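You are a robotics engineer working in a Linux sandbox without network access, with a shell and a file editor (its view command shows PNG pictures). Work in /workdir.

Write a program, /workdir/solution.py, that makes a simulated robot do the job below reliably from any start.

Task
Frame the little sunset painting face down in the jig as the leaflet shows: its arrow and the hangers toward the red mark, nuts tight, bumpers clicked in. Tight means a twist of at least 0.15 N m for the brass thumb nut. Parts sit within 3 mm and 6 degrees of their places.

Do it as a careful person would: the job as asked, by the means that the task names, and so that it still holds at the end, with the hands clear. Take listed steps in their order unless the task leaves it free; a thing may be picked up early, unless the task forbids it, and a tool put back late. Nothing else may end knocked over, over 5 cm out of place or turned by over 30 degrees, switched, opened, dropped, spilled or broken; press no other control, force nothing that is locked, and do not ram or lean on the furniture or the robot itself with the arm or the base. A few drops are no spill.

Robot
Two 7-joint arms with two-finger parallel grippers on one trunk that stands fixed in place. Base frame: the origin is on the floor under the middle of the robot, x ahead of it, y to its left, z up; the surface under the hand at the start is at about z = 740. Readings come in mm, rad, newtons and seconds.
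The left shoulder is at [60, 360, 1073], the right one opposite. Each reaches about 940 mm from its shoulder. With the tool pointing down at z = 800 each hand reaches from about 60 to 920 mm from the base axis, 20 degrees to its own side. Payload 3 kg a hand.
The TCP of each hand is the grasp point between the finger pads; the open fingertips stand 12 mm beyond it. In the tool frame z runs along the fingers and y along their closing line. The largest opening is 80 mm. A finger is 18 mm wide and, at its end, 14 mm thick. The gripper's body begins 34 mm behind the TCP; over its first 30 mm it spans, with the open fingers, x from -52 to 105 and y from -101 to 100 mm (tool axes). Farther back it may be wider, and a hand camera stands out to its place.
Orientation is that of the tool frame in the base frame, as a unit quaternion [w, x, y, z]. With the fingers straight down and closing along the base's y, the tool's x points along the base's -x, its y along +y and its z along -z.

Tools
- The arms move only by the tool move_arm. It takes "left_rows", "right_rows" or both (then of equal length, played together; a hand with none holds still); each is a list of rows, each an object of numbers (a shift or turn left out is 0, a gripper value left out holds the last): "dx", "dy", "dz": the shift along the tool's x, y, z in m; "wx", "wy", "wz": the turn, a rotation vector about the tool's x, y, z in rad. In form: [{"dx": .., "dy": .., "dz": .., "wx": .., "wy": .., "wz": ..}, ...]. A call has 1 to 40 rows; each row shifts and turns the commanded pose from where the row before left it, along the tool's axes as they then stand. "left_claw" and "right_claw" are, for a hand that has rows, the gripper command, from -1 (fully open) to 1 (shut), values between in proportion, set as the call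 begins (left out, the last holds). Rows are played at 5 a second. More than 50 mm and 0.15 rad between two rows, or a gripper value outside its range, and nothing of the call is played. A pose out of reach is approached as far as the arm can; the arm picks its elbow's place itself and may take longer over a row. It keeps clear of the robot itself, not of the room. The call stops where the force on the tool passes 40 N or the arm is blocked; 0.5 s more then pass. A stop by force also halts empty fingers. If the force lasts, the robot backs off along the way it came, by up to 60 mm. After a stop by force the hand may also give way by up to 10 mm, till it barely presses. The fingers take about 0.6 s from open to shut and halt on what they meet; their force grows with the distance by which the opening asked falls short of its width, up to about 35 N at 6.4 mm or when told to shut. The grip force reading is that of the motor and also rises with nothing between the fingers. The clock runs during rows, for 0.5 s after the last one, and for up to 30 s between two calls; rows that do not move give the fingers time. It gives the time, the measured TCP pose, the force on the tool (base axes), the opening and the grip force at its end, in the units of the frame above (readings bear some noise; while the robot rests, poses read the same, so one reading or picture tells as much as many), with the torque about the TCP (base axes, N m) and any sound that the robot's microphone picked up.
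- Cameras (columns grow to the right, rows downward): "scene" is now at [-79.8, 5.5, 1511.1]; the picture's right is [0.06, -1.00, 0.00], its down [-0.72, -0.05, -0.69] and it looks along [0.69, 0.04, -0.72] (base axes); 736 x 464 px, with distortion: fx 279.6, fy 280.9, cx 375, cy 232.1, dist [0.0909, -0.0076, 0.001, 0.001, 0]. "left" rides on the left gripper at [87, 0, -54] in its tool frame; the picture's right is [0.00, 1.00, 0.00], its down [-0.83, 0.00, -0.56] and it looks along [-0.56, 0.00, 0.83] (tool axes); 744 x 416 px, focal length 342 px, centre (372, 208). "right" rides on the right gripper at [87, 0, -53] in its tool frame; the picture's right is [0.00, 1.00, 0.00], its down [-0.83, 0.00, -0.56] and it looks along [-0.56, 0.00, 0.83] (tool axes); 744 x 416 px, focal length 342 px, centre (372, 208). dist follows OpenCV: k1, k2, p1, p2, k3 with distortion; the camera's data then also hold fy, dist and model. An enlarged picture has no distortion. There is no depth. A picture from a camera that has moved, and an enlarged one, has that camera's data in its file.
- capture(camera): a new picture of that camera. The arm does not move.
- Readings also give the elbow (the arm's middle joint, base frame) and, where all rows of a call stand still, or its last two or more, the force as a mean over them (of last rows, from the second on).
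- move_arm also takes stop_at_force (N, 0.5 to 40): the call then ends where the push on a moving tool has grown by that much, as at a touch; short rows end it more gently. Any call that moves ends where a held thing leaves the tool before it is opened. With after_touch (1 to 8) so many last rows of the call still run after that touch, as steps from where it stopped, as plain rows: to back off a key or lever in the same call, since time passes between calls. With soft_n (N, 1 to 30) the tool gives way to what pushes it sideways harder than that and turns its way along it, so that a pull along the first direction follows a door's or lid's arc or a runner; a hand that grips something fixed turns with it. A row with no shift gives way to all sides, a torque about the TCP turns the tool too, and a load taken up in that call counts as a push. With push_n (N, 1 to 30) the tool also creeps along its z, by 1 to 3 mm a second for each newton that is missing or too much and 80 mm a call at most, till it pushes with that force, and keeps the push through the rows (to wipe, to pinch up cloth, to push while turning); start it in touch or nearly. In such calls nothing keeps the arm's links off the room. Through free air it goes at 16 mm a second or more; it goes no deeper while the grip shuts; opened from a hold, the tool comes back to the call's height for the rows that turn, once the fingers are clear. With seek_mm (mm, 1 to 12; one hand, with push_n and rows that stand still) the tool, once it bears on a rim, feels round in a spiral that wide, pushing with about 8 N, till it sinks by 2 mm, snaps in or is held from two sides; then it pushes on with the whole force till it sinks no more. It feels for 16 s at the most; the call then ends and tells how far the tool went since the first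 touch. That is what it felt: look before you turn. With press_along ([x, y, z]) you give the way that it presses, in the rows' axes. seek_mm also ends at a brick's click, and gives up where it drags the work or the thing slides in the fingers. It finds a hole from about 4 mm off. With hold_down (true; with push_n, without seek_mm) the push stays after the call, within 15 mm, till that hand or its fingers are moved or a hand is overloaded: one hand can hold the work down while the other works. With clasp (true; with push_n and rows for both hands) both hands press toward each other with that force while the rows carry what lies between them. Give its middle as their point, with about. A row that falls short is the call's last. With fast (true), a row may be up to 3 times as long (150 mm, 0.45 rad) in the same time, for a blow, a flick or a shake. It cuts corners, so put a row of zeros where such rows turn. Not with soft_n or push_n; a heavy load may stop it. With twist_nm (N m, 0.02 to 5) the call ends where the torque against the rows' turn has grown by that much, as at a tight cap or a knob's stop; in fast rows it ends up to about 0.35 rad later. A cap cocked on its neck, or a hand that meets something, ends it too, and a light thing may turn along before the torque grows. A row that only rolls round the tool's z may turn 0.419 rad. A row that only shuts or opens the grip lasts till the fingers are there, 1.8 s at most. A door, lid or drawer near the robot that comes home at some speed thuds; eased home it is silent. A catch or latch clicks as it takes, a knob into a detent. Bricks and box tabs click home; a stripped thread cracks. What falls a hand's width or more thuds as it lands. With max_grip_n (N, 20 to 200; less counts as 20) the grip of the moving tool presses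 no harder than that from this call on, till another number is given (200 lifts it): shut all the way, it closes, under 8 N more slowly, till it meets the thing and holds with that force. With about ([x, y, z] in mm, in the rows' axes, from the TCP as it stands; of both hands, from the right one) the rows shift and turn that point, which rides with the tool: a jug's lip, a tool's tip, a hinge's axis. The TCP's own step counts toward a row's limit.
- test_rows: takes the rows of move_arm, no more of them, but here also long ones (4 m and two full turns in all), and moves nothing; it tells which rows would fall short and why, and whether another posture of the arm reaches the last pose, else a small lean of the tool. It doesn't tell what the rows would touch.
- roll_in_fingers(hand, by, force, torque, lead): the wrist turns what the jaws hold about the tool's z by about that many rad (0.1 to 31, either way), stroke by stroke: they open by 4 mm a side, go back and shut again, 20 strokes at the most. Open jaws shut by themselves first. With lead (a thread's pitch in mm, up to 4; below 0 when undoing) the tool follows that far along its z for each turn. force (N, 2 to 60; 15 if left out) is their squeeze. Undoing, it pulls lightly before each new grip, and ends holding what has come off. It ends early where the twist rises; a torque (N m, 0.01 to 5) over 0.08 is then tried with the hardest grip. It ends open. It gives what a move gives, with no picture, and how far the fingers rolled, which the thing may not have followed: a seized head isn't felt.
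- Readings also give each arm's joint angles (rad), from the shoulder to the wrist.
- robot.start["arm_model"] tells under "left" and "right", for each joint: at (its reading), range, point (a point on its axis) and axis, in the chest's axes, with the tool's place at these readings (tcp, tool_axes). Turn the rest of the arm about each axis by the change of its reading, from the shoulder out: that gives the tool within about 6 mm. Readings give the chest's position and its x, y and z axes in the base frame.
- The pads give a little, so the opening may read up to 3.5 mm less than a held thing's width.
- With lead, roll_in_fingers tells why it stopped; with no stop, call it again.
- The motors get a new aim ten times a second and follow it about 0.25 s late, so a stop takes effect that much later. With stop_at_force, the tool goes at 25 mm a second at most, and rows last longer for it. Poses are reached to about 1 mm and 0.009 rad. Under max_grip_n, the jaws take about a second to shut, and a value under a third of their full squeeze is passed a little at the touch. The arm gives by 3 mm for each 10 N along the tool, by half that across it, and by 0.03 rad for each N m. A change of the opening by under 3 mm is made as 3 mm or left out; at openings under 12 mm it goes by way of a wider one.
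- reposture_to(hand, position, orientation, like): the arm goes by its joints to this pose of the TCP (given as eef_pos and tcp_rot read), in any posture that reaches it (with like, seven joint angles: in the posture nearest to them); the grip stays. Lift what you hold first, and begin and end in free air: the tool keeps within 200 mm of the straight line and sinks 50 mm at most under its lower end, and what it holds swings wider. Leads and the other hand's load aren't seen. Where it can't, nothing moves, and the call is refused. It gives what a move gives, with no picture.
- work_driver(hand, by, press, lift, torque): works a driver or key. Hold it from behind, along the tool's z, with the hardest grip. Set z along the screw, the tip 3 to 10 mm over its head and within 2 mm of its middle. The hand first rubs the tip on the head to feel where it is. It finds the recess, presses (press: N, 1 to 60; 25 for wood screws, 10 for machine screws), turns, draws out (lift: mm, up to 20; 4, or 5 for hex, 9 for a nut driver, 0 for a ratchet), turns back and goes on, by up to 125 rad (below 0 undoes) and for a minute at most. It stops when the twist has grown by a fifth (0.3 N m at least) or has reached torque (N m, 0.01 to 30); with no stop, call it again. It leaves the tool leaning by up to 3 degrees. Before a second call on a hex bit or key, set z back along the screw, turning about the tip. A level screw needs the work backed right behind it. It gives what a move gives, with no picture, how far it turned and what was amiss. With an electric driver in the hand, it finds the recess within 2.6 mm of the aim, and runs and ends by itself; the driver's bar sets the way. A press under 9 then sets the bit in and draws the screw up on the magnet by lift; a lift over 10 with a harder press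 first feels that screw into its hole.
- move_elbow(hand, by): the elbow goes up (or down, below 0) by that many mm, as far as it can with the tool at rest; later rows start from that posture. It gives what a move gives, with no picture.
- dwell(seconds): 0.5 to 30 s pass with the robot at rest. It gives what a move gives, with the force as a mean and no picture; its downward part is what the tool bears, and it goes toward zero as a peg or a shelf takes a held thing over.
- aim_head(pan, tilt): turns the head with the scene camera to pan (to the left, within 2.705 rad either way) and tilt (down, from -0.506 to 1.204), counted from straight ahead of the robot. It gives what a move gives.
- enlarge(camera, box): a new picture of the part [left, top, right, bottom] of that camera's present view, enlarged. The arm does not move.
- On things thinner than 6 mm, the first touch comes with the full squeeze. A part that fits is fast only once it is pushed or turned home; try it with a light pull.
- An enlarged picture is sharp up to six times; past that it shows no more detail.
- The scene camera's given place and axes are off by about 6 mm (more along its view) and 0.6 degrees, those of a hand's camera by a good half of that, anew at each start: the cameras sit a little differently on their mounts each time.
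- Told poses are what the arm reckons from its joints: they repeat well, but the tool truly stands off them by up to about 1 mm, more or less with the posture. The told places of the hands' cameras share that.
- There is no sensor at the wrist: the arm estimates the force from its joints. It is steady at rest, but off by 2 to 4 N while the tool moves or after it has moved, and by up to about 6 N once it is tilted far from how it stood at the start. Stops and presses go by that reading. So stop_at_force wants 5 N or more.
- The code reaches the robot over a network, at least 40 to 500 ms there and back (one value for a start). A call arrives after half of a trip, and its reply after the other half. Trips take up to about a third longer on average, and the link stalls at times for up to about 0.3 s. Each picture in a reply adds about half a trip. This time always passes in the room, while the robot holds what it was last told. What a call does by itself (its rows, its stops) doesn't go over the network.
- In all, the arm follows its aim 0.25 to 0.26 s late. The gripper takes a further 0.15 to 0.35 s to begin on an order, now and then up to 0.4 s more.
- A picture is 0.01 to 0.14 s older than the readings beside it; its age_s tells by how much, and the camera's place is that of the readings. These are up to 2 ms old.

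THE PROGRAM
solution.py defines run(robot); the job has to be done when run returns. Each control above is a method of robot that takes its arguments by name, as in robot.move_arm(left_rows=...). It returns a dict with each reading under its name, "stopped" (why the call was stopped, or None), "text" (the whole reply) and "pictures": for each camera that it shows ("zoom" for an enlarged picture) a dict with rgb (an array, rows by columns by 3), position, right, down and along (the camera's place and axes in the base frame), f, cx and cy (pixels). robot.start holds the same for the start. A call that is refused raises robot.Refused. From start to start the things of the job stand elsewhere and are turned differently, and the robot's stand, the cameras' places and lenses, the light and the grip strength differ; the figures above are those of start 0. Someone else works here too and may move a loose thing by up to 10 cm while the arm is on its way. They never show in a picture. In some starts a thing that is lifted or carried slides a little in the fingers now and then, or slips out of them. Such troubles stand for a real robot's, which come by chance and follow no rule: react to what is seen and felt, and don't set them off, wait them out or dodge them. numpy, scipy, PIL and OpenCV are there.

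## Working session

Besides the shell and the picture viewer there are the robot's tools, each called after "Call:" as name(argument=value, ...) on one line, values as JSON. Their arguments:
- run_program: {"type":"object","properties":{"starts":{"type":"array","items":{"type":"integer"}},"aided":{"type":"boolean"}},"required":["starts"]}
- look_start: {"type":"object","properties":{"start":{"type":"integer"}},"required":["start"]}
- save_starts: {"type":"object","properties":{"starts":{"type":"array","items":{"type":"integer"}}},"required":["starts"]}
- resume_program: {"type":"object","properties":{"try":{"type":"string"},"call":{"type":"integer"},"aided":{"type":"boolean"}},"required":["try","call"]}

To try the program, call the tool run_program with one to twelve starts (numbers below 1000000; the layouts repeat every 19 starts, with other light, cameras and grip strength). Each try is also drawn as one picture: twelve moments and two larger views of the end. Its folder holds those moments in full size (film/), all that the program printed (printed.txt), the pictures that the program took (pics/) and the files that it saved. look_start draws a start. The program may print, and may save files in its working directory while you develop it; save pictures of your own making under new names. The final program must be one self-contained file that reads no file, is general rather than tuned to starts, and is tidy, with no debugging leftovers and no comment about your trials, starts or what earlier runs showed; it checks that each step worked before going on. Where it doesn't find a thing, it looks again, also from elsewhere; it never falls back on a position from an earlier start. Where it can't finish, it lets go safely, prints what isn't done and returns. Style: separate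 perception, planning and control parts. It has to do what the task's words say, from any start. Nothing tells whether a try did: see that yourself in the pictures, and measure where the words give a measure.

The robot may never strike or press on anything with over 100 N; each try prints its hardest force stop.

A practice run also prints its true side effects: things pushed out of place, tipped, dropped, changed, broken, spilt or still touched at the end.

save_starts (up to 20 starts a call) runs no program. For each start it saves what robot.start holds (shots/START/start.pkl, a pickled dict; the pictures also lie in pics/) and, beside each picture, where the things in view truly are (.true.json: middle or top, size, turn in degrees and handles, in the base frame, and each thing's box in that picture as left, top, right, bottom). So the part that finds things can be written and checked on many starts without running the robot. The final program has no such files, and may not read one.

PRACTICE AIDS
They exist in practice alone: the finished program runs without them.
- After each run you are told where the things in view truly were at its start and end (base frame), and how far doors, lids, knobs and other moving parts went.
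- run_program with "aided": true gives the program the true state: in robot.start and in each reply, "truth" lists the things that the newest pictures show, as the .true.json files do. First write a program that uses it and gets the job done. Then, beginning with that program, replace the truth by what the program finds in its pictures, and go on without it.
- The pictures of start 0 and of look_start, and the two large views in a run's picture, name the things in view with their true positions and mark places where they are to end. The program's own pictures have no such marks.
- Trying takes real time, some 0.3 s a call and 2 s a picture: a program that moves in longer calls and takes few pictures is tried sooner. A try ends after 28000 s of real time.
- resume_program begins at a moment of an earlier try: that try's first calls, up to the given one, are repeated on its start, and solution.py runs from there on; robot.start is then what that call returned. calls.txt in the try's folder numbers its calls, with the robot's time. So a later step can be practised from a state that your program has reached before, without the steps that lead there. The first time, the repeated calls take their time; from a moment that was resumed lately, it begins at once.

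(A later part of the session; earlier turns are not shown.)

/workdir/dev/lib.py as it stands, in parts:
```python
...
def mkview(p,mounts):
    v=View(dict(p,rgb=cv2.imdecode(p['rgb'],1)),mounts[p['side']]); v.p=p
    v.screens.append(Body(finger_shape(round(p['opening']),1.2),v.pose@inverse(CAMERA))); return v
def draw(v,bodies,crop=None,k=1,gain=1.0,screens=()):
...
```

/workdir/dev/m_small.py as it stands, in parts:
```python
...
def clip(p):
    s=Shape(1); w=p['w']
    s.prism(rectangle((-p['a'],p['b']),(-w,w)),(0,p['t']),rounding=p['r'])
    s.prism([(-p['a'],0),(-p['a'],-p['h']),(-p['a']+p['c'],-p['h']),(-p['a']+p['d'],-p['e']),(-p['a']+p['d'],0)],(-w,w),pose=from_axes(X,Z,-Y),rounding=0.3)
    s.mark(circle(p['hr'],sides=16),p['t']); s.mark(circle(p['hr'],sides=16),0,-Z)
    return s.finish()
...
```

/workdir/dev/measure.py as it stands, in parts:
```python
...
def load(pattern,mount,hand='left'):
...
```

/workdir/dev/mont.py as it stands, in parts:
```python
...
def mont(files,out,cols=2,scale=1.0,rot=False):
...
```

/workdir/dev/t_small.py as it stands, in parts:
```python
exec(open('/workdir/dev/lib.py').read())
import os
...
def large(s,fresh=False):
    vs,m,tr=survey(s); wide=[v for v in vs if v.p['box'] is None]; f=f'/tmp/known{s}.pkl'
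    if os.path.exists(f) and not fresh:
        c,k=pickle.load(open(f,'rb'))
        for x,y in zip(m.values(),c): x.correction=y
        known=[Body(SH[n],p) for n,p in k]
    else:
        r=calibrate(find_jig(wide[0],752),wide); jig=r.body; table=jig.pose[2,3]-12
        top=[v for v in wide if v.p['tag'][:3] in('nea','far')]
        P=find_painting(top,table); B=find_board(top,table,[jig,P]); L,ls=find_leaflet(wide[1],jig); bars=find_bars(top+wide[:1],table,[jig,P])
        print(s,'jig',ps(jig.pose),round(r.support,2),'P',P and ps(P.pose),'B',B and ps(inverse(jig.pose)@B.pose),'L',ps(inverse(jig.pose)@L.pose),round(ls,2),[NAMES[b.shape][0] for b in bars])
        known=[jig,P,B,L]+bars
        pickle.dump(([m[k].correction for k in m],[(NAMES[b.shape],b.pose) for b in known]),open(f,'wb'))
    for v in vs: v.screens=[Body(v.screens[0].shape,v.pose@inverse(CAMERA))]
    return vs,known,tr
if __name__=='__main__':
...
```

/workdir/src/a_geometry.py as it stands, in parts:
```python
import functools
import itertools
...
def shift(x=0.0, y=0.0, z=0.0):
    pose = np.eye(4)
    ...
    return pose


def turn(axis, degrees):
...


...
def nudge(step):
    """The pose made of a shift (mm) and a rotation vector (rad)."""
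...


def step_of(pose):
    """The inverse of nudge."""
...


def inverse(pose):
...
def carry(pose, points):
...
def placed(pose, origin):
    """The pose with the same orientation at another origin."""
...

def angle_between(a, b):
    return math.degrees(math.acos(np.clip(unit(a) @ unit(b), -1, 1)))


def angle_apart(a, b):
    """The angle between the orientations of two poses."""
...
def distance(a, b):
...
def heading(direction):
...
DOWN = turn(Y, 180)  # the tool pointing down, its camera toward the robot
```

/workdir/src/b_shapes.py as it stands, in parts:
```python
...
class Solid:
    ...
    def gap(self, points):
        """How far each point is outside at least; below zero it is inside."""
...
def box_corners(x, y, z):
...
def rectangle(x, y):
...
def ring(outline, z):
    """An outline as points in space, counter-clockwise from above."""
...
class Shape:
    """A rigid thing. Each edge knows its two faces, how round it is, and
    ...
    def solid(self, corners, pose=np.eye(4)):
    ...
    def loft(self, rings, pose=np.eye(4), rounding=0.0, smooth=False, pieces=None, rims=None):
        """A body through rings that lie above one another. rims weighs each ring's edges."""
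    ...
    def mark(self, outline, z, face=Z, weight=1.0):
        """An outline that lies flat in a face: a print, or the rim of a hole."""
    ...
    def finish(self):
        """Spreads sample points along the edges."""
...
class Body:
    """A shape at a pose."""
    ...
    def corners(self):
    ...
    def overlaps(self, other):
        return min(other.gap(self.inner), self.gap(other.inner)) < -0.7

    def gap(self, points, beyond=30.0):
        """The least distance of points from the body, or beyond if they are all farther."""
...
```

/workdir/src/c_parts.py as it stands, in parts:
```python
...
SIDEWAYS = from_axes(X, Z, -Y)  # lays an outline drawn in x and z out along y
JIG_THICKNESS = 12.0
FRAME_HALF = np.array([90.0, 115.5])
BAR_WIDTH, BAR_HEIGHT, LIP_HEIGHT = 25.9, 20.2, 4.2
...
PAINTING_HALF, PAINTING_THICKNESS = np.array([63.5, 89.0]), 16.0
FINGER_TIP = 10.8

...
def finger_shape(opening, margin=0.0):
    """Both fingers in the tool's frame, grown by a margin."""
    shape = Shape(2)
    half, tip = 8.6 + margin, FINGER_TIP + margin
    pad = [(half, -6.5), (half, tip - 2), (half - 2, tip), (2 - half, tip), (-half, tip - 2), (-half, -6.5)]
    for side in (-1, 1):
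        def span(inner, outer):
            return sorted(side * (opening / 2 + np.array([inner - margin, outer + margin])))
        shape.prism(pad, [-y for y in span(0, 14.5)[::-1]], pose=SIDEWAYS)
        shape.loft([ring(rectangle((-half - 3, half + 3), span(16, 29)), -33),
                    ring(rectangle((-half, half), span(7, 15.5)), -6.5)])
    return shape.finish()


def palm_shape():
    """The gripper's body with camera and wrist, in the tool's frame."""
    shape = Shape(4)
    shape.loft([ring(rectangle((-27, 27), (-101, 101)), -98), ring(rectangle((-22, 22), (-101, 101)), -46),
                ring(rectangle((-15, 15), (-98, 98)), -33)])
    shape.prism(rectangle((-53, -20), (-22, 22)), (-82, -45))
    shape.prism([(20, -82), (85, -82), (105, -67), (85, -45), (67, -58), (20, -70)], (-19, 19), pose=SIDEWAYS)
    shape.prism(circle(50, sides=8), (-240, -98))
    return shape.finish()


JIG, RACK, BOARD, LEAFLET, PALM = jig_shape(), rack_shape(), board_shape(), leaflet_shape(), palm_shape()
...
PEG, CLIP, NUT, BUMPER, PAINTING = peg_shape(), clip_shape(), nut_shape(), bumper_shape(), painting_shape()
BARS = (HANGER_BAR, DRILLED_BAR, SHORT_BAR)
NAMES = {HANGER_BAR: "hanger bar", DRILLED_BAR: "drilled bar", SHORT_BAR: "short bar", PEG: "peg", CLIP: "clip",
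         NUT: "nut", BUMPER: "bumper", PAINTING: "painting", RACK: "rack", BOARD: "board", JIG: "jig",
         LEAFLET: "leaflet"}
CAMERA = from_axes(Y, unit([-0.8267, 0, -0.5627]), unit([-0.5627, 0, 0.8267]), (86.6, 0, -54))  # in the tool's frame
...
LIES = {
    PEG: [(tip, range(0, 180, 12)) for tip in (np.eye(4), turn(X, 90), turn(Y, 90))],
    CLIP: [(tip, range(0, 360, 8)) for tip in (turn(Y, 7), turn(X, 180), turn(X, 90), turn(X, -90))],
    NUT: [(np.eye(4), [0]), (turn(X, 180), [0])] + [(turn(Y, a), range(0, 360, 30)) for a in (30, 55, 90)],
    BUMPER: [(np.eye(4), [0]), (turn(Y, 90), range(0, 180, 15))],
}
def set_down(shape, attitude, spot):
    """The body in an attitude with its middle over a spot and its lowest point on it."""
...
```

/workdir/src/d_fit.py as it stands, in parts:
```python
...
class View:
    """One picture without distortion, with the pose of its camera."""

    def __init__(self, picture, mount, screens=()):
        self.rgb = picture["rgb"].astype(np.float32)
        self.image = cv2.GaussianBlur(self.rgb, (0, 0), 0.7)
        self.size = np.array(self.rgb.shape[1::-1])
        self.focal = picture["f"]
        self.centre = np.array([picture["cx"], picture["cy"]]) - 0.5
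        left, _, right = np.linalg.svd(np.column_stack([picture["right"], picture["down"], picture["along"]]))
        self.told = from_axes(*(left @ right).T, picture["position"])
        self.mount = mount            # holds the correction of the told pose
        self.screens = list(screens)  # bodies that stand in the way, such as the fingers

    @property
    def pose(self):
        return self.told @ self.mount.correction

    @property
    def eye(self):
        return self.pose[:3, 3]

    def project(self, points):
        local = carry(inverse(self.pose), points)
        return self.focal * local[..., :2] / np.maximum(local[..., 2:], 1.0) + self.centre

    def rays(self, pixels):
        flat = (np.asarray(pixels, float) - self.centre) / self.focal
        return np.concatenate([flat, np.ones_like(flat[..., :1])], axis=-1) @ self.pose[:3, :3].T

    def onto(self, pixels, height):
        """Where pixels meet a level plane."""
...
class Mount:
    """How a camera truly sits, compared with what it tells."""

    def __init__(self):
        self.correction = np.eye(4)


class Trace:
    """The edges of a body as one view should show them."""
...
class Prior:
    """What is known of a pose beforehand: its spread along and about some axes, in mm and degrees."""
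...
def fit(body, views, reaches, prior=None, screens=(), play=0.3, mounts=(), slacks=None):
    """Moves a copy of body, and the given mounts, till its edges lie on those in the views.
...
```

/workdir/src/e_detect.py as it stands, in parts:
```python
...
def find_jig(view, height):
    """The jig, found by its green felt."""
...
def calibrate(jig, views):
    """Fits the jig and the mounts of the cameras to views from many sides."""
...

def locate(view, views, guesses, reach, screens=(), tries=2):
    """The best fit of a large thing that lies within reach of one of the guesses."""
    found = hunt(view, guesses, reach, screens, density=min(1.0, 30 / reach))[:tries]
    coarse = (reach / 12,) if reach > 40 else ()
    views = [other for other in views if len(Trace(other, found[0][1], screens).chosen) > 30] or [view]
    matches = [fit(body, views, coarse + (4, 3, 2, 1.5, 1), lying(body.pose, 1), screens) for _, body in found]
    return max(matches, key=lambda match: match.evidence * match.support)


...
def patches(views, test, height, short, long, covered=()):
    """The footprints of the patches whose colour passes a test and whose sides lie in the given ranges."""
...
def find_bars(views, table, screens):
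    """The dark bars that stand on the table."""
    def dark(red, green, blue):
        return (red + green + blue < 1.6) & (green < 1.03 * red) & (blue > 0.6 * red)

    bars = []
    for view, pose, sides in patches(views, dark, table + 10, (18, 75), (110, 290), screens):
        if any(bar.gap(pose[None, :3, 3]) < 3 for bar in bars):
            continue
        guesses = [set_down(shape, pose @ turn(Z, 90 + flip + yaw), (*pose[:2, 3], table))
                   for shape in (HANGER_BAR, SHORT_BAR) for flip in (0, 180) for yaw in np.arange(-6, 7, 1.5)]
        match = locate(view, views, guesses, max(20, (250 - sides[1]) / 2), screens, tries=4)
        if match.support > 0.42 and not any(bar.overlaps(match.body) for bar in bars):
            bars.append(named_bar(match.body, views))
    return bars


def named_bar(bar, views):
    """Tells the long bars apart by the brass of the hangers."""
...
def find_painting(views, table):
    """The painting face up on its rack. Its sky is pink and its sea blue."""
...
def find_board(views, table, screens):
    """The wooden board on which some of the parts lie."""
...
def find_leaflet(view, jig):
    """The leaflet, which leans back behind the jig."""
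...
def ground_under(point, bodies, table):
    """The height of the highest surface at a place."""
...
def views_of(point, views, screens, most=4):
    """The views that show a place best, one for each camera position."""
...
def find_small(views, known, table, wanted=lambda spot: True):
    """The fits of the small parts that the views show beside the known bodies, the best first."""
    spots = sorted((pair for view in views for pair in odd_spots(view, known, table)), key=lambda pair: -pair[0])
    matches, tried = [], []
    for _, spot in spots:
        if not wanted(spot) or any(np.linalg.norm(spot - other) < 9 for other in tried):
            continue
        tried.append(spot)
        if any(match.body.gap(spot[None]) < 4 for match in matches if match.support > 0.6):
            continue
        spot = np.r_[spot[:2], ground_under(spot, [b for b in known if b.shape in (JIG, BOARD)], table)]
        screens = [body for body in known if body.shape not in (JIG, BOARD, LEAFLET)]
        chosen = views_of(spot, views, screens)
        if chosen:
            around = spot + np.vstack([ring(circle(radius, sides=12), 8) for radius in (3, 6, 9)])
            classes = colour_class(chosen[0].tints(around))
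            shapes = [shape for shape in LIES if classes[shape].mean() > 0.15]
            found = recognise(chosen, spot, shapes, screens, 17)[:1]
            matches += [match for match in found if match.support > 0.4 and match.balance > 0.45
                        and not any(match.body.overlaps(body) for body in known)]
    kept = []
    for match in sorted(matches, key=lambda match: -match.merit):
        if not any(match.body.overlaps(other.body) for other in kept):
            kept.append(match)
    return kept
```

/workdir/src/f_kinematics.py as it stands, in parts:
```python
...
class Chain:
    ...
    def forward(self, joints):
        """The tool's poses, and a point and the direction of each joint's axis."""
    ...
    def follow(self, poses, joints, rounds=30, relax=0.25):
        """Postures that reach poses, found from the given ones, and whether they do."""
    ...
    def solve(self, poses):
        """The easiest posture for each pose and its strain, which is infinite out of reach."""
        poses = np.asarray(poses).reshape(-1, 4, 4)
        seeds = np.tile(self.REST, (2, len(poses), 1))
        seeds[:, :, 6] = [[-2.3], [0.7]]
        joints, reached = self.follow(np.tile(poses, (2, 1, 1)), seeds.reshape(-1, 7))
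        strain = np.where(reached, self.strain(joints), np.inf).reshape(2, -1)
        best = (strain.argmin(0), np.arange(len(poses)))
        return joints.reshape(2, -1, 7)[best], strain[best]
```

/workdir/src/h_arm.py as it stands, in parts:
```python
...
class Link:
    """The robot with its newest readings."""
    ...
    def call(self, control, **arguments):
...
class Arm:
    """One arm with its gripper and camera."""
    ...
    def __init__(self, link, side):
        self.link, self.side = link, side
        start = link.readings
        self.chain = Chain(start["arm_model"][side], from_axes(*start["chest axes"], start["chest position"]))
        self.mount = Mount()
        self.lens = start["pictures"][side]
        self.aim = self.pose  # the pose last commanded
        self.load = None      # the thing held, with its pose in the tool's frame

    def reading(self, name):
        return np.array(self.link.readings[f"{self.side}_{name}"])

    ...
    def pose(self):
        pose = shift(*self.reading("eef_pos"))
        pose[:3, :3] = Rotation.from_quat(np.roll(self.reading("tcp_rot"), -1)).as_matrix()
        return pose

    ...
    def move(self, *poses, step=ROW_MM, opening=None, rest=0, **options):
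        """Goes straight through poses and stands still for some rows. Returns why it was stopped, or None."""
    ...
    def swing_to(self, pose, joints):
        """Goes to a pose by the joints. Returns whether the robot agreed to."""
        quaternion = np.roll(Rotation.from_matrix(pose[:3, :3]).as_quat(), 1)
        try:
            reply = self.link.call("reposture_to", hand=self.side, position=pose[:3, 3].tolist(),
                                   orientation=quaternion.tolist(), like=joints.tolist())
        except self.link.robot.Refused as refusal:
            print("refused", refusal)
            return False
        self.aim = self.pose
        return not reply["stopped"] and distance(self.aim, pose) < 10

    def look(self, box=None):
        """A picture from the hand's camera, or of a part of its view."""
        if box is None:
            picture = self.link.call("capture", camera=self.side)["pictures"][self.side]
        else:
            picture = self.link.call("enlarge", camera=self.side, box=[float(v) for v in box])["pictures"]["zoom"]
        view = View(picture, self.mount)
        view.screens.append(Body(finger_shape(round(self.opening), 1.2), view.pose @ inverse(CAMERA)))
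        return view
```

View /workdir/pics/m.png

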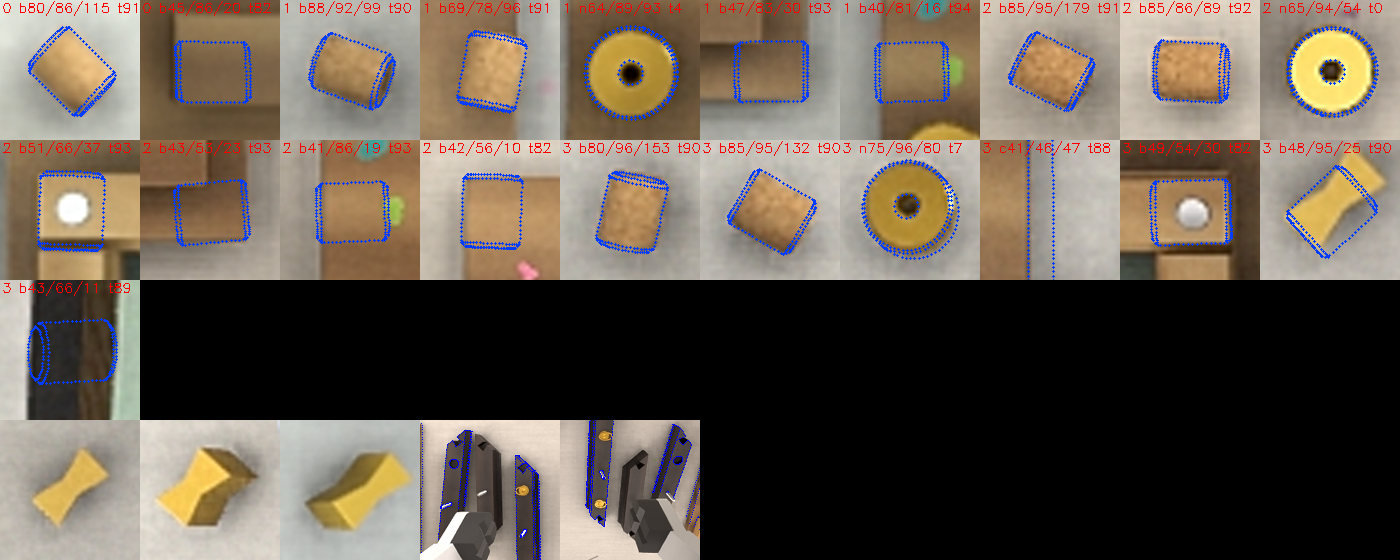

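```bash
cd /workdir; python3 - <<'E'
s=open('/workdir/src/e_detect.py').read()
s=s.replace("classes[shape].mean() > 0.15]","classes[shape].mean() > 0.07]")
s=s.replace('''    for view, pose, sides in patches(views, dark, table + 10, (18, 75), (110, 290), screens):
        if any(bar.gap(pose[None, :3, 3]) < 3 for bar in bars):
            continue
        guesses = [set_down(shape, pose @ turn(Z, 90 + flip + yaw), (*pose[:2, 3], table))
                   for shape in (HANGER_BAR, SHORT_BAR) for flip in (0, 180) for yaw in np.arange(-6, 7, 1.5)]
        match = locate(view, views, guesses, max(20, (250 - sides[1]) / 2), screens, tries=4)
        if match.support > 0.42 and not any(bar.overlaps(match.body) for bar in bars):
            bars.append(named_bar(match.body, views))
    return bars
''','''    for view, widest in [(view, widest) for widest in (70, 130) for view in views]:
        hiding = [*screens, *bars]
        for _, pose, sides in patches([view], dark, table + 10, (18, widest), (90, 330), hiding):
            guesses = [set_down(shape, pose @ turn(Z, 90 + flip + yaw), (*pose[:2, 3], table))
                       for shape in (HANGER_BAR, SHORT_BAR) for flip in (0, 180) for yaw in np.arange(-9, 10, 1.5)]
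            match = locate(view, views, guesses, max(sides[0] / 2, abs(230 - sides[1]) / 2) + 8, hiding, tries=4)
            if match.support > 0.42 and not any(bar.overlaps(match.body) for bar in bars):
                bars.append(named_bar(match.body, views))
    return bars
''')
open('/workdir/src/e_detect.py','w').write(s)
s=open('/workdir/src/b_shapes.py').read()
s=s.replace('''        return min(other.gap(self.inner), self.gap(other.inner)) < -0.7
''','''        """Whether a good part of this body lies within the other."""
        inner = carry(inverse(other.pose), self.inner)
        return np.mean(np.any([solid.gap(inner) < 0 for solid in other.shape.solids], axis=0)) > 0.2
''')
open('/workdir/src/b_shapes.py','w').write(s)
s=open('/workdir/src/c_parts.py').read()
a=s.index("    shape = Shape(2)\n    half, tip"); b=s.index("def palm_shape")
s=s[:a]+'''    shape = Shape(1.5)
    half, tip = 8.4 + margin, FINGER_TIP + margin
    corner = [(half - 2.6 + 2.6 * math.cos(a), tip - 2.6 + 2.6 * math.sin(a)) for a in np.radians([0, 30, 60, 90])]
    pad = [(half, -6.5), *corner, *[(-x, z) for x, z in corner[::-1]], (-half, -6.5)]
    for side in (-1, 1):
        def span(inner, outer):
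            return side * (opening / 2 + np.array([inner - margin, outer + margin]))
        shape.loft([ring(pad, y) for y in sorted(-span(-0.2, 14.5))], pose=SIDEWAYS, smooth=True)
        shape.loft([ring(rectangle((-half - 3.1, half + 3.1), span(22.3, 30.2)), -33),
                    ring(rectangle((-half - 0.35, half + 0.35), span(7.85, 15.5)), -6.5)], rims=(0, 1))
    return shape.finish()


'''+s[b:]
s=s.replace("FINGER_TIP = 10.8","FINGER_TIP = 10.5")
open('/workdir/src/c_parts.py','w').write(s)
E
rm /tmp/known*; python3 dev/t_small.py wide 0 1 2 3 | cut -c1-260; cat > /tmp/t.py <<'E'
exec(open('/workdir/dev/t_small.py').read().split("if __name__")[0])
ims=[]
for s in range(4):
  vs,known,tr=large(s)
  for side in ('left','right'):
    out=[]
    for tag in sorted({v.p['tag'] for v in vs if v.p['side']==side and v.p['box']}):
        g=[v for v in vs if v.p['side']==side and v.p['tag']==tag and v.p['box'] and v.p['box'][1]>0]
        for v in g: v.screens=[]
        T=g[0].told@inverse(CAMERA)
        m=fit(Body(finger_shape(80),T),g,(2,1.5,1,.7,.5,.4),Prior(T,(2,2,2),(.1,.1,.1)),play=.01)
        out.append(np.r_[step_of(inverse(T)@m.body.pose)[:3],m.support])
    print(s,side,np.mean(out,0),np.std(out,0))
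  ims.append(draw(g[0],[m.body],gain=1.3)[200:])
mont(ims,'/workdir/pics/m.png',2,1)
E
python3 /tmp/t.py
```

```text
0 jig [675.06 204.48 751.82] [-0. -0.  0.] 0.71 P [798.23 -96.31 786.87] [  4.4  -0.  180. ] B [ -71.93 -310.1   -11.55] [-0.  0. -0.] L [250.56 -47.24 -13.19] [  5.3 -60.    0.1] 0.55 ['s', 'h', 's', 'd', 'd']
start 0 34.4  good 13 n66/89/77 c67/91/169 c69/79/142 | other b80/86/114 b45/87/20 b42/46/11 | missed []
1 jig [575.51 104.99 751.8 ] [ 0. -0. -0.] 0.75 P [ 701.12 -192.09  787.29] [ 12.8  -0.  180. ] B [ -92.56 -323.71  -11.7 ] [-0.3  0.  -0. ] L [263.02 -74.65 -11.86] [ -6.5 -60.   -0. ] 0.54 ['h', 's', 'd', 's']
start 1 29.6  good 11 n69/97/113 n69/91/119 c71/96/253 | other b70/80/100 b88/92/99 n64/88/94 b47/83/30 | missed []
2 jig [675.01 104.32 752.6 ] [ 0. -0.  0.] 0.78 P [ 791.46 -208.76  788.17] [  -0.5   -0.  -180. ] B [ -71.91 -309.98  -11.4 ] [-0.  0. -0.] L [227.31  90.46 -13.68] [  2.8 -60.    0. ] 0.61 ['h', 'd', 's', 's']
start 2 33.2  good 11 c64/96/93 n66/94/102 n72/92/94 | other b85/95/179 b85/86/89 c58/50/66 n65/94/54 b44/52/24 b41/86/20 b40/94/18 b42/56/10 | missed []
3 jig [524.69 104.78 752.4 ] [ 0.  -0.1 -0. ] 0.76 P [ 656.99 -223.24  788.18] [  6.7  -0.  180. ] B [ -71.78 -309.96  -11.56] [-0.   0.1  0. ] L [261.61 -43.06 -12.14] [  9.4 -60.    0.1] 0.56 ['d', 'h', 'd', 's', 's']
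start 3 47.8  good 11 n61/90/85 n63/89/86 c73/83/228 | other b80/95/152 b85/95/132 n76/97/81 b42/65/11 | missed []
0 left [0.05 0.04 0.11 0.77] [0.02 0.04 0.03 0.01]
0 right [ 0.52 -0.24 -0.16  0.82] [0.04 0.03 0.03 0.01]
1 left [0.31 0.02 0.47 0.78] [0.01 0.04 0.02 0.02]
1 right [ 0.42  0.02 -0.15  0.82] [0.01 0.04 0.01 0.01]
2 left [ 0.42 -0.03 -0.3   0.79] [0.02 0.03 0.03 0.02]
2 right [ 0.84  0.07 -0.44  0.83] [0.02 0.05 0.02 0.01]
3 left [0.36 0.15 0.   0.78] [0.01 0.01 0.01 0.02]
3 right [ 0.97  0.14 -0.28  0.81] [0.02 0.03 0.01 0.02]
```

View /workdir/pics/m.png

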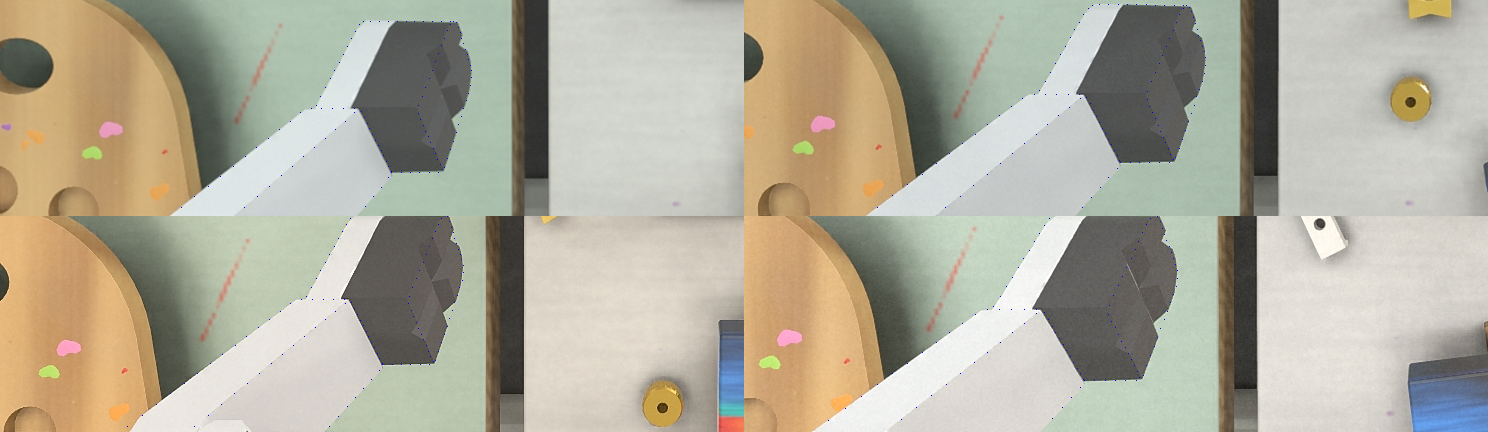

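```bash
cd /workdir; python3 - <<'E'
s=open('/workdir/src/d_fit.py').read()
s=s.replace('def __init__(self, picture, mount, screens=()):','def __init__(self, picture, mount, opening):')
s=s.replace('''        self.mount = mount            # holds the correction of the told pose
        self.screens = list(screens)  # bodies that stand in the way, such as the fingers
''','''        self.mount = mount
        self.opening = opening  # of the fingers, which hide a part of the picture
''')
s=s.replace('''    @property
    def eye(self):''','''    @property
    def tool(self):
        return self.told @ self.mount.tool

    @property
    def screens(self):
        return [] if self.opening is None else [Body(finger_shape(round(self.opening), 1.0), self.tool)]

    @property
    def eye(self):''')
s=s.replace('''    """How a camera truly sits, compared with what it tells."""

    def __init__(self):
        self.correction = np.eye(4)
''','''    """Where a camera and the tool that carries it truly are, seen from the camera's told pose."""

    def __init__(self):
        self.correction = np.eye(4)
        self.tool = inverse(CAMERA)
''')
open('/workdir/src/d_fit.py','w').write(s)

s=open('/workdir/src/f_kinematics.py').read()
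s=s.replace('''        poses = np.asarray(poses).reshape(-1, 4, 4)
        seeds''','''        poses, back = np.unique(np.round(np.reshape(poses, (-1, 4, 4)), 4) + 0.0, axis=0, return_inverse=True)
        seeds''').replace('''        best = (strain.argmin(0), np.arange(len(poses)))
''','''        best = (strain.argmin(0)[back.ravel()], back.ravel())
''')
open('/workdir/src/f_kinematics.py','w').write(s)

s=open('/workdir/src/e_detect.py').read()
s=s.replace('''def locate(view''','''def calibrate_fingers(view):
    """Finds where the fingers truly are in a view of them."""
    bare = copy.copy(view)
    bare.opening = None
    fingers = Body(finger_shape(round(view.opening)), view.tool)
    match = fit(fingers, [bare], (2, 1.5, 1, 0.7, 0.5, 0.4), Prior(view.tool, (2, 2, 2), (0.02,) * 3), play=0.01)
    if match.support > 0.5:
        view.mount.tool = inverse(view.told) @ placed(view.tool, match.body.pose[:3, 3])


def locate(view''')
open('/workdir/src/e_detect.py','w').write(s)
s=open('/workdir/src/a_geometry.py').read()
s=s.replace("import functools","import copy\nimport functools")
s=s.replace('''def angle_between''','''def raised(pose, height):
    return shift(z=height) @ pose


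def angle_between''')
open('/workdir/src/a_geometry.py','w').write(s)
s=open('/workdir/dev/lib.py').read()
s=s.replace('''mounts[p['side']]); v.p=p
    v.screens.append(Body(finger_shape(round(p['opening']),1.2),v.pose@inverse(CAMERA))); return v''','''mounts[p['side']],p['opening']); v.p=p; return v''')
open('/workdir/dev/lib.py','w').write(s)
s=open('/workdir/dev/t_small.py').read()
s=s.replace("    for v in vs: v.screens=[Body(v.screens[0].shape,v.pose@inverse(CAMERA))]\n","")
open('/workdir/dev/t_small.py','w').write(s)
E
cat > src/g_plan.py <<'E'
# =============================================================================
# Planning: what is where, how to take hold of it, and where to put it down.
# =============================================================================

class World:
    """What is known of the table and the things on it."""

    def __init__(self, jig):
        self.jig = jig
        self.fixtures = [jig]  # things that are to stay where they are
        self.loose = []        # parts that are not built in
        self.built = {}        # parts that are, by their place
        self.top = []          # points known to lie over the table

    @property
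    def table(self):
        return self.jig.pose[2, 3] - JIG_THICKNESS

    def bodies(self, *but):
        every = self.fixtures + list(self.built.values()) + [part for part in self.loose if part.certain]
        return [body for body in every if body not in but]

    def ground(self, point, *but):
        return ground_under(point, [body for body in self.bodies(*but) if body.shape not in LIES], self.table)

    def clearance(self, body, *but, beyond=12.0):
        gaps = [body.clearance(other, beyond) for other in self.bodies(*but)]
        return min(body.corners[:, 2].min() - self.table, beyond, *gaps)

    def admits(self, tool, opening, *but, heights=(0, 10, 25, 50)):
        """Whether the hand can come down to a pose without touching anything."""
        return all(self.clearance(Body(shape, raised(tool, height)), *but, beyond=gap + 1) > gap
                   for height in heights for shape, gap in ((finger_shape(round(opening)), 0.6), (PALM, 3.0)))

    def bar_place(self, side):
        """Sides count counter-clockwise from the red mark."""
        return self.jig.pose @ turn(Z, 90 * side) @ shift(FRAME_HALF[side % 2] + MITRE_EASE) @ turn(Z, 90)


MITRE_EASE = 0.25  # how far each bar is set outward, so that the mitres have some room


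@dataclass(eq=False)
class Part(Body):
    """A loose part with the views that showed it, and how well they did."""
    support: float = 1.0
    views: list = field(default_factory=list)

    @property
    def certain(self):
        return self.support > 0.55


@dataclass(eq=False)
class Grip:
    """The tool's pose in a part's frame, and the width of the part between the pads."""
    tool: np.ndarray
    width: float
    cost: float = 0.0


def grips_from_above(tip, yaws, width, tilts=(0,), cost=0.0):
    """Grips with the middle of the fingertips at a point of the part."""
    return [Grip(shift(*tip) @ shift(z=6 * abs(math.sin(math.radians(tilt)))) @ turn(Z, yaw) @ turn(Y, tilt)
                 @ DOWN @ shift(z=-FINGER_TIP), width, cost + abs(tilt) / 15) for yaw in yaws for tilt in tilts]


LEANS = (0, -12, 12, -24, 24)
BAR_GRIPS = [grip for x in (0, -30, 30)
             for grip in grips_from_above((x, BAR_WIDTH / 2, 7), (0, 180), BAR_WIDTH, LEANS, abs(x) / 20)]
# The grips with which a part can be built in.
GRIPS = {
    **{bar: BAR_GRIPS for bar in BARS},
    PEG: grips_from_above((0, 0, 0.5), (90, 270), 22, LEANS),
    CLIP: grips_from_above((6, 0, 0), (0, 180), 14, LEANS) + grips_from_above((15, 0, 0.5), (0, 180), 14, LEANS, 0.5),
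    NUT: grips_from_above((0, 0, 3.5), range(0, 360, 15), 21.8),
    BUMPER: grips_from_above((0, 0, 0.5), range(0, 360, 15), 14),
}
ROUND, REVERSIBLE = (NUT, BUMPER), (PEG, BUMPER)


@dataclass(eq=False)
class Plan:
    """Which arm takes a part and how. Without a place, the part is only put down elsewhere."""
    arm: object
    grip: Grip
    opening: float
    place: object = None
    goal: np.ndarray = None


def opening_for(world, part, grip):
    """How far the fingers can be open on their way down to a grip, or None if they cannot get there."""
    for spare in (12, 7):
        if world.admits(part.pose @ grip.tool, grip.width + spare, part):
            return grip.width + spare
    return None


def plan_direct(world, arms, part, goals, liked=None):
    """A grip with which one arm can both take a part and build it in at one of the goals."""
    spins = range(0, 360, 30) if part.shape in ROUND else (0, 180) if part.shape is PEG else (0,)
    ends = [(place, goal @ turn(Z, spin)) for place, goal in goals.items() for spin in spins]
    grips = GRIPS[part.shape]
    picks = np.array([part.pose @ grip.tool for grip in grips])
    costs = []
    for arm in arms:
        pick = arm.chain.solve(picks)[1] + [grip.cost for grip in grips] + habit(arm, picks, liked)
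        seat = arm.chain.solve([goal @ grip.tool for grip in grips for _, goal in ends])[1]
        costs.append(pick[:, None] + 2 * seat.reshape(len(grips), -1))
    costs, openings = np.array(costs), {}
    for a, g, e in zip(*np.unravel_index(np.argsort(costs, axis=None), costs.shape)):
        if costs[a, g, e] > 12:
            break
        if g not in openings:
            openings[g] = opening_for(world, part, grips[g])
        if openings[g] and world.admits(raised(ends[e][1] @ grips[g].tool, 8), grips[g].width + 8, part):
            return Plan(arms[a], grips[g], openings[g], *ends[e])
    return None


def habit(arm, tools, liked):
    """A cost that keeps a new plan near the one that an arm is already following."""
    if liked is None:
        return np.zeros(len(tools))
    return np.array([1.0 if arm is not liked else min(1.0, angle_apart(tool, arm.pose) / 20) for tool in tools])


def sight(target, span, yaw, lean):
    """The tool's pose from which its camera looks at a target, leaning from the vertical."""
    camera = turn(Z, yaw) @ turn(Y, angle_between(CAMERA[:3, 2], Z) - lean) @ DOWN @ CAMERA
    return placed(camera, target) @ shift(z=-span) @ inverse(CAMERA)


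def plan_sight(world, arms, target, span, ways):
    """The arm and pose that look at a target most easily. ways are triples of yaw, lean and cost."""
    tools = [sight(target, span, yaw, lean) for yaw, lean, _ in ways]
    options = []
    for arm in arms:
        joints, strain = arm.chain.solve(tools)
        costs = strain + [cost for *_, cost in ways] + 0.1 * np.abs(joints - arm.joints).max(1)
        options += [(cost, arm, tool) for cost, tool in zip(costs, tools) if np.isfinite(cost)]
    for _, arm, tool in sorted(options, key=lambda option: option[0]):
        if world is None or world.clearance(Body(PALM, tool), beyond=30) >= 30:
            return arm, tool
    return None, None


E
python3 - <<'E'
s=open('/workdir/src/h_arm.py').read()
s=s.replace('''        self.lens = start["pictures"][side]
        self.aim = self.pose  # the pose last commanded
        self.load = None      # the thing held, with its pose in the tool's frame
''','''        self.lens = start["pictures"][side]
        self.bias = np.zeros(3)  # from the told place of the tool to where its camera finds it
        self.aim = self.pose     # the pose last commanded
        self.load = None         # the thing held, with its pose in the tool's frame
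        self.parked = False
''')
s=s.replace('pose = shift(*self.reading("eef_pos"))','pose = shift(*self.reading("eef_pos") + self.bias)')
s=s.replace("position=pose[:3, 3].tolist()","position=(pose[:3, 3] - self.bias).tolist()")
s=s[:s.index("    def look(")]+'''    def settle(self, pose, lift=3.0, within=0.15, rounds=4):
        """Comes down on a pose again and again, till the arm's own error is taken out.
        Returns the pose to aim at for that."""
        aim = pose
        for _ in range(rounds):
            self.move(raised(aim, lift), aim, rest=1)
            error = step_of(inverse(self.pose) @ pose)
            if np.linalg.norm(error[:3]) < within and np.degrees(np.linalg.norm(error[3:])) < 1.5 * within:
                break
            aim = self.aim @ nudge(0.9 * error)
        return self.aim

    def look(self, points=None, margin=0.0):
        """A picture from the hand's camera: all of it, or enlarged to show points with a margin in mm."""
        if points is None:
            picture = self.link.call("capture", camera=self.side)["pictures"][self.side]
        else:
            picture = self.link.call("enlarge", camera=self.side, box=self.box(points, margin))["pictures"]["zoom"]
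        view = View(picture, self.mount, self.opening)
        change = view.tool[:3, 3] - self.pose[:3, 3]
        self.bias, self.aim = self.bias + change, shift(*change) @ self.aim
        return view

    def box(self, points, margin):
        size = np.array(self.lens["rgb"].shape[1::-1], float)
        local = carry(inverse(self.pose @ inverse(self.mount.tool) @ self.mount.correction), points)
        scale = self.lens["f"] / np.maximum(local[:, 2:], 20)
        pixels = local[:, :2] * scale + (self.lens["cx"], self.lens["cy"])
        low, high = np.clip([(pixels - margin * scale).min(0), (pixels + margin * scale).max(0)], 0, size)
        half = size * np.clip(np.max((high - low) / size), 1 / 6, 1) / 2
        middle = np.clip((low + high) / 2, half, size - half)
        return np.clip([middle - half, middle + half], 0, size).ravel().tolist()


'''
open('/workdir/src/h_arm.py','w').write(s)
E
cat > src/i_moves.py <<'E'
class Setback(Exception):
    """Something did not go as planned, and has to be tried again."""


class Crew:
    """Both arms, and how they get about over the table."""

    CRUISE = 135.0  # the tool's height over the table between two places

    def __init__(self, robot):
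        self.link = Link(robot)
        self.arms = self.left, self.right = [Arm(self.link, side) for side in ("left", "right")]
        self.world = None

    def other(self, arm):
        return self.right if arm is self.left else self.left

    def cruising(self, pose):
        """The pose over this one at the height for travel."""
        return pose if self.world is None else raised(pose, max(0.0, self.world.table + self.CRUISE - pose[2, 3]))

    def rise(self, arm):
        if distance(self.cruising(arm.pose), arm.pose) > 10:
            arm.move(self.cruising(arm.pose))

    def park(self, arm):
        if not arm.parked:
            self.swing(arm, shift(*arm.chain.points[0] * (1, 1.45, 1) + (270, 0, -20)) @ DOWN)
            arm.parked = True

    def travel(self, arm, pose, alone=True):
        """Takes the tool to the travel height over a pose, in the posture that suits that pose."""
        if alone:
            self.park(self.other(arm))
        arm.parked = False
        self.swing(arm, pose)

    def swing(self, arm, pose):
        target = self.cruising(pose)
        joints, strain = arm.chain.solve([pose, target])
        followed, reached = arm.chain.follow(target[None], joints[0], rounds=12)
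        joints = followed[0] if reached[0] and np.isfinite(strain[0]) else joints[1]
        if distance(arm.pose, placed(arm.pose, target[:3, 3]) ) < 1 and angle_apart(arm.pose, target) < 1:
            return
        self.rise(arm)
        if self.free_swing(arm, joints) and arm.swing_to(target, joints):
            return
        for wrist in (arm.joints[6], joints[6]):
            hub = np.r_[(arm.joints[0] + joints[0]) / 2, -0.15, 0, 2.2, 0, 0.8, wrist]
            arm.swing_to(arm.chain.forward(hub)[0][0], hub)
        if not arm.swing_to(target, joints):
            raise Setback(f"the {arm.side} arm does not get where it should")

    def free_swing(self, arm, joints):
        """Whether the hand and its load stay clear of everything while the joints run to these angles."""
        if self.world is None:
            return True
        riders = [Body(PALM, np.eye(4)), Body(finger_shape(round(arm.opening)), np.eye(4))]
        riders += [arm.load] if arm.load else []
        tools = arm.chain.forward(np.linspace(arm.joints, joints, 16))[0]
        gaps = [min(self.world.clearance(Body(rider.shape, tool @ rider.pose), beyond=25) for rider in riders)
                for tool in tools]
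        return min(gaps) >= min(gaps[0], gaps[-1], 25) - 3

    def view_of(self, arms, target, span, ways):
        """Takes one of the arms to look at a target. Returns the arm, or None if neither can."""
        arm, tool = plan_sight(self.world, arms, target, span, ways)
        if arm:
            self.travel(arm, tool)
            arm.move(tool, rest=2)
        return arm


def from_above(yaw):
    return [(yaw, lean, (lean / 15) ** 2) for lean in range(-30, 31, 10)]


def slanting(yaw, lean):
    return [(yaw + turned, lean + more, abs(turned) / 20 + more / 10) for turned in (-20, 0, 20) for more in (0, 10, 20)]


def survey(crew):
    """Finds the jig, calibrates both cameras on it, and finds the other things."""
    jig = None
    for arm, x, y, span, yaw in ((crew.left, 600, 100, 470, 0), (crew.right, 550, -100, 470, 0),
                                 (crew.left, 650, 250, 420, 180), (crew.right, 650, -250, 420, 180)):
        if crew.view_of([arm], (x, y, 750), span, [(yaw, lean, abs(lean - 15) / 10) for lean in range(-25, 36, 10)]):
            first = arm.look()
            jig = find_jig(first, 752)
        if jig:
            break
    if jig is None:
        raise Setback("the jig is nowhere to be seen")
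    world = crew.world = World(jig)
    tops, slants, fingers = [], [first], []
    for arm, rows, sides in ((crew.left, (60, 400), ((-90, 35), (-25, 45))),
                             (crew.right, (-180, -420), ((90, 40), (25, 45)))):
        if arm is crew.left:
            crew.view_of([arm], carry(jig.pose, (310, 0, 50)), 420, slanting(0, 45))
            leaflet_view = arm.look()
        for x, y, yaw in ((-80, rows[0], 0), (-80, rows[1], 0), (100, rows[1], 180), (100, rows[0], 180)):
            if crew.view_of([arm], carry(jig.pose, (x, y, -7)), 330, from_above(yaw)):
                tops.append(arm.look())
        fingers.append(arm.look(carry(arm.pose, box_corners((-9, 9), (-56, 56), (-8, 11)))))
        for yaw, lean in sides:
            if crew.view_of([arm], jig.pose[:3, 3], 290, slanting(yaw, lean)):
                slants.append(arm.look())
    jig.pose = calibrate(jig, tops + slants).body.pose
    for view in fingers:
        calibrate_fingers(view)
    table = world.table
    painting = find_painting(tops + slants, table)
    rack = set_down(RACK, turn(Z, heading(painting.pose[:3, 0])), (*painting.pose[:2, 3], table))
    board = find_board(tops + slants, table, [jig, painting])
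    world.fixtures += [body for body in (rack, board, find_leaflet(leaflet_view, jig)[0]) if body]
    world.loose.append(Part(PAINTING, painting.pose))
    world.loose += [Part(bar.shape, bar.pose) for bar in find_bars(tops + slants, table, [jig, painting])]
    near_jig = lambda spot: np.all(np.abs(carry(inverse(jig.pose), spot)[:2] - (10, -70)) < (240, 470))
    for match in find_small(tops, world.bodies(), table, near_jig):
        world.loose.append(Part(match.body.shape, match.body.pose, match.support,
                                views_of(match.body.middle - 6 * Z, tops, [painting], 3)))


E
cat > dev/debug.py <<'E'
# ---- development harness (not part of the final program) ----
import pickle,time,io,os,glob
np.set_printoptions(linewidth=200,precision=2,suppress=True)
K=np.array([1,1,1,57.3,57.3,57.3])
def ps(T): return f"{T[:3,3].round(2)} {Rotation.from_matrix(T[:3,:3]).as_euler('ZYX',degrees=True).round(1)}"
SH={v:k for k,v in NAMES.items()}
DBG=dict(calls=0,n=0,t0=time.time())
class _P(pickle.Pickler):
    def persistent_id(s,o):
        if isinstance(o,Shape) and o in NAMES: return ('s',NAMES[o])
        if o is DBG.get('robot'): return ('r','')
        if isinstance(o,type) and o.__module__==__name__: return ('c',o.__name__)
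class _U(pickle.Unpickler):
    def persistent_load(s,p): return SH[p[1]] if p[0]=='s' else DBG.get('robot') if p[0]=='r' else globals()[p[1]]
def _vstate(v): d={k:x for k,x in v.__dict__.items() if k!='image'}; d['rgb']=cv2.imencode('.png',v.rgb.astype(np.uint8))[1]; return d
def _vset(v,d): v.__dict__.update(d); v.rgb=cv2.imdecode(d['rgb'],1).astype(np.float32); v.image=cv2.GaussianBlur(v.rgb,(0,0),0.7)
View.__getstate__=_vstate; View.__setstate__=_vset
def dump(o,name):
    with open(name,'wb') as f: _P(f).dump(o)
def undump(name): return _U(open(name,'rb')).load()
def checkpoint(o,name): dump((DBG['calls'],DBG['n'],o),f"ck_{name}.pkl"); print(f"CHECKPOINT {name} call {DBG['calls']} t={DBG['link'].readings['time_s']} real={time.time()-DBG['t0']:.0f}")
def restore(path):
    DBG['calls'],DBG['n'],o=undump(path); return o
_call=Link.call
def _counted(s,control,**a):
    DBG['link']=s; r=_call(s,control,**a); DBG['calls']+=1; return r
Link.call=_counted
def draw(v,bodies,screens=(),gain=1.25):
    im=np.clip(255*(v.rgb[:,:,::-1]/255)**(1/gain),0,255).astype(np.uint8)
    for i,b in enumerate(bodies):
        for p in Trace(v,b,[o for o in list(bodies)+list(screens) if o is not b]).pixels:
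            x,y=np.round(p).astype(int); im[y:y+2,x:x+2]=((255,60,0),(0,0,255),(0,200,0))[i%3]
    return np.ascontiguousarray(im[::-1,::-1])
def show(tag,v,*bodies):
    DBG['n']+=1; name=f"d{DBG['n']:03d}_{tag.replace(' ','_')}"; cv2.imwrite(name+'.jpg',draw(v,bodies),[1,90]); dump((v,bodies),name+'.pkl'); return name
E
cat > dev/x1.py <<'E'
def run(robot):
    DBG['robot']=robot
    crew=Crew(robot); survey(crew); w=crew.world
    print(ps(w.jig.pose),[(NAMES[p.shape][0],p.middle.round().tolist(),round(p.support,2)) for p in w.loose if p.shape in BARS])
    checkpoint(crew,'survey')
    for arm,(x,y,yaw) in ((crew.left,(70,80,45)),(crew.left,(70,-90,-45)),(crew.right,(-60,-80,100))):
        T=w.jig.pose@shift(x,y,FINGER_TIP)@turn(Z,yaw)@DOWN
        crew.travel(arm,T); arm.move(raised(T,20),rest=2,opening=20); print('first',step_of(inverse(raised(T,20))@arm.pose)*K); arm.look()
        for d in ((0,0),(.4,.1),(-.3,.6)):
            P=raised(T,20)@shift(*d); aim=P; out=[]
            for k in range(4):
                arm.move(raised(aim,3),aim,rest=1); e=step_of(inverse(arm.pose)@P); out.append(f'{np.linalg.norm(e[:2]):.2f}/{e[2]:.1f}/{np.linalg.norm(e[3:])*57:.2f}'); aim=arm.aim@nudge(.9*e)
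            a=arm.aim; arm.move(raised(a,-4),rest=1); e=step_of(inverse(arm.pose)@raised(P,-4)); print(*out,'down4',(e*K).round(2))
        arm.move(raised(T,4),rest=2); f0=arm.force
        st=arm.move(raised(T,-4),step=1,stop_at_force=6); print('touch',st,round(arm.pose[2,3]-T[2,3],2),arm.force-f0)
        arm.move(rest=3); print('   after',round(arm.pose[2,3]-T[2,3],2),arm.force-f0)
        crew.rise(arm)
E
dev/build.sh dev/debug.py dev/x1.py
```

```text
1562 solution.py
```

Call:
run_program(starts=[2])

```text
start 2: the program ran to its end; ended at 188 s after 114 calls; force stops 0; side effects: none; picture: runs/012_start2/film.png
truly, at the start (base frame, mm): hanger frame bar middle [630.0, 457.0, 760.0], turned 2.0 degrees; drilled frame bar middle [703.0, 296.0, 760.0], turned -8.0 degrees; short frame bar middle [732.0, 371.0, 760.0], turned -1.0 degrees; short frame bar middle [732.0, 552.0, 760.0], turned -23.0 degrees; yellow bow-tie peg middle [836.0, 27.0, 746.0], turned 113.0 degrees; white canvas clip middle [830.0, -59.0, 743.0], turned -72.0 degrees; yellow bow-tie peg middle [535.0, -190.0, 754.0], turned 39.0 degrees; white canvas clip middle [499.0, 80.0, 743.0], turned -108.0 degrees; yellow bow-tie peg middle [673.0, -387.0, 746.0], turned 33.0 degrees; white canvas clip middle [512.0, 19.0, 743.0], turned 159.0 degrees; yellow bow-tie peg middle [615.0, -109.0, 754.0], turned 93.0 degrees; white canvas clip middle [571.0, -183.0, 751.0], turned 171.0 degrees; little sunset painting middle [791.0, -208.0, 780.0], turned -91.0 degrees; brass thumb nut middle [509.0, 158.0, 745.0], turned -74.0 degrees; brass thumb nut middle [833.0, 72.0, 745.0], turned 10.0 degrees; brass thumb nut middle [663.0, -308.0, 753.0], turned -166.0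 degrees
truly, at the end (base frame, mm): hanger frame bar middle [630.0, 457.0, 760.0], turned 2.0 degrees; drilled frame bar middle [703.0, 296.0, 760.0], turned -8.0 degrees; short frame bar middle [732.0, 371.0, 760.0], turned -1.0 degrees; short frame bar middle [732.0, 552.0, 760.0], turned -23.0 degrees; yellow bow-tie peg middle [836.0, 27.0, 746.0], turned 113.0 degrees; white canvas clip middle [830.0, -59.0, 743.0], turned -72.0 degrees; yellow bow-tie peg middle [535.0, -190.0, 754.0], turned 39.0 degrees; white canvas clip middle [499.0, 80.0, 743.0], turned -108.0 degrees; yellow bow-tie peg middle [673.0, -387.0, 746.0], turned 33.0 degrees; white canvas clip middle [512.0, 19.0, 743.0], turned 159.0 degrees; yellow bow-tie peg middle [615.0, -109.0, 754.0], turned 93.0 degrees; white canvas clip middle [571.0, -183.0, 751.0], turned 171.0 degrees; little sunset painting middle [791.0, -208.0, 780.0], turned -91.0 degrees; brass thumb nut middle [509.0, 158.0, 745.0], turned -74.0 degrees; brass thumb nut middle [833.0, 72.0, 745.0], turned 10.0 degrees; brass thumb nut middle [663.0, -308.0, 753.0], turned -166.0 degrees
[675.04 104.29 752.51] [ 0.1 -0.   0. ] [('h', [630.0, 456.0, 762.0], 1.0), ('d', [703.0, 296.0, 762.0], 1.0), ('s', [731.0, 551.0, 762.0], 1.0), ('s', [732.0, 371.0, 762.0], 1.0)]
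CHECKPOINT survey call 46 t=64.1 real=81
first [ 0.07 -0.11 -0.45  0.12  0.07  0.02]
0.26/0.3/0.14 0.06/0.1/0.14 0.15/-0.2/0.14 0.16/0.2/0.44 down4 [-0.15 -0.07 -0.18  0.36  0.26 -0.02]
0.10/0.5/0.14 0.20/0.0/0.14 0.21/0.0/0.14 0.75/-0.3/0.33 down4 [-0.6   0.45 -0.28  0.26  0.21 -0.02]
0.20/0.6/0.14 0.45/-0.2/0.14 0.26/0.0/0.14 0.49/0.3/0.38 down4 [-0.38 -0.39 -0.18  0.21  0.32 -0.02]
touch stopped in row 3 (left hand): the force on the tool changed by as much as was asked; the commanded pose now lies on the row's line, as far along as the tool got 4.52 [ 0.2  1.4 -1.1]
   after 4.52 [-2.   0.3 -0.2]
first [ 0.32  0.17 -0.2   0.23 -0.1   0.08]
0.76/0.6/0.27 0.36/0.2/0.27 0.14/0.1/0.56 0.31/-0.1/0.31 down4 [-0.3  -0.07  0.06  0.14 -0.18 -0.08]
0.46/0.7/0.27 0.35/0.2/0.27 0.68/-0.3/0.52 0.65/0.2/0.27 down4 [ 0.59 -0.46  0.16 -0.23  0.1  -0.08]
0.40/0.6/0.27 0.11/0.2/0.27 0.46/-0.5/0.54 0.21/0.1/0.27 down4 [-0.25  0.32  0.16 -0.23  0.1  -0.08]
touch stopped in row 4 (left hand): the force on the tool changed by as much as was asked; the commanded pose now lies on the row's line, as far along as the tool got 14.46 [  6.5  -3.5 -14.6]
   after 14.66 [  9.3  -4.7 -14.3]
first [ 0.33  0.12  0.4   0.34 -0.27 -0.34]
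0.67/-0.1/0.55 0.45/0.2/0.37 0.38/-0.7/0.43 0.87/0.3/0.50 down4 [ 0.12 -0.74  0.17 -0.3  -0.22  0.34]
0.54/0.1/0.55 0.09/-0.1/0.35 0.81/0.3/0.29 0.59/-0.0/0.29 down4 [ 0.62 -0.12 -0.23  0.19 -0.17 -0.15]
0.55/-0.6/0.64 0.40/0.7/0.34 0.31/-0.7/0.36 0.50/0.6/0.23 down4 [-0.28  0.35  0.17 -0.15 -0.04  0.18]
touch stopped in row 7 (right hand): the force on the tool changed by as much as was asked; the commanded pose now lies on the row's line, as far along as the tool got 1.57 [ 0.  -0.5 -0.2]
   after 1.67 [ 0.  -0.6 -0.3]
```

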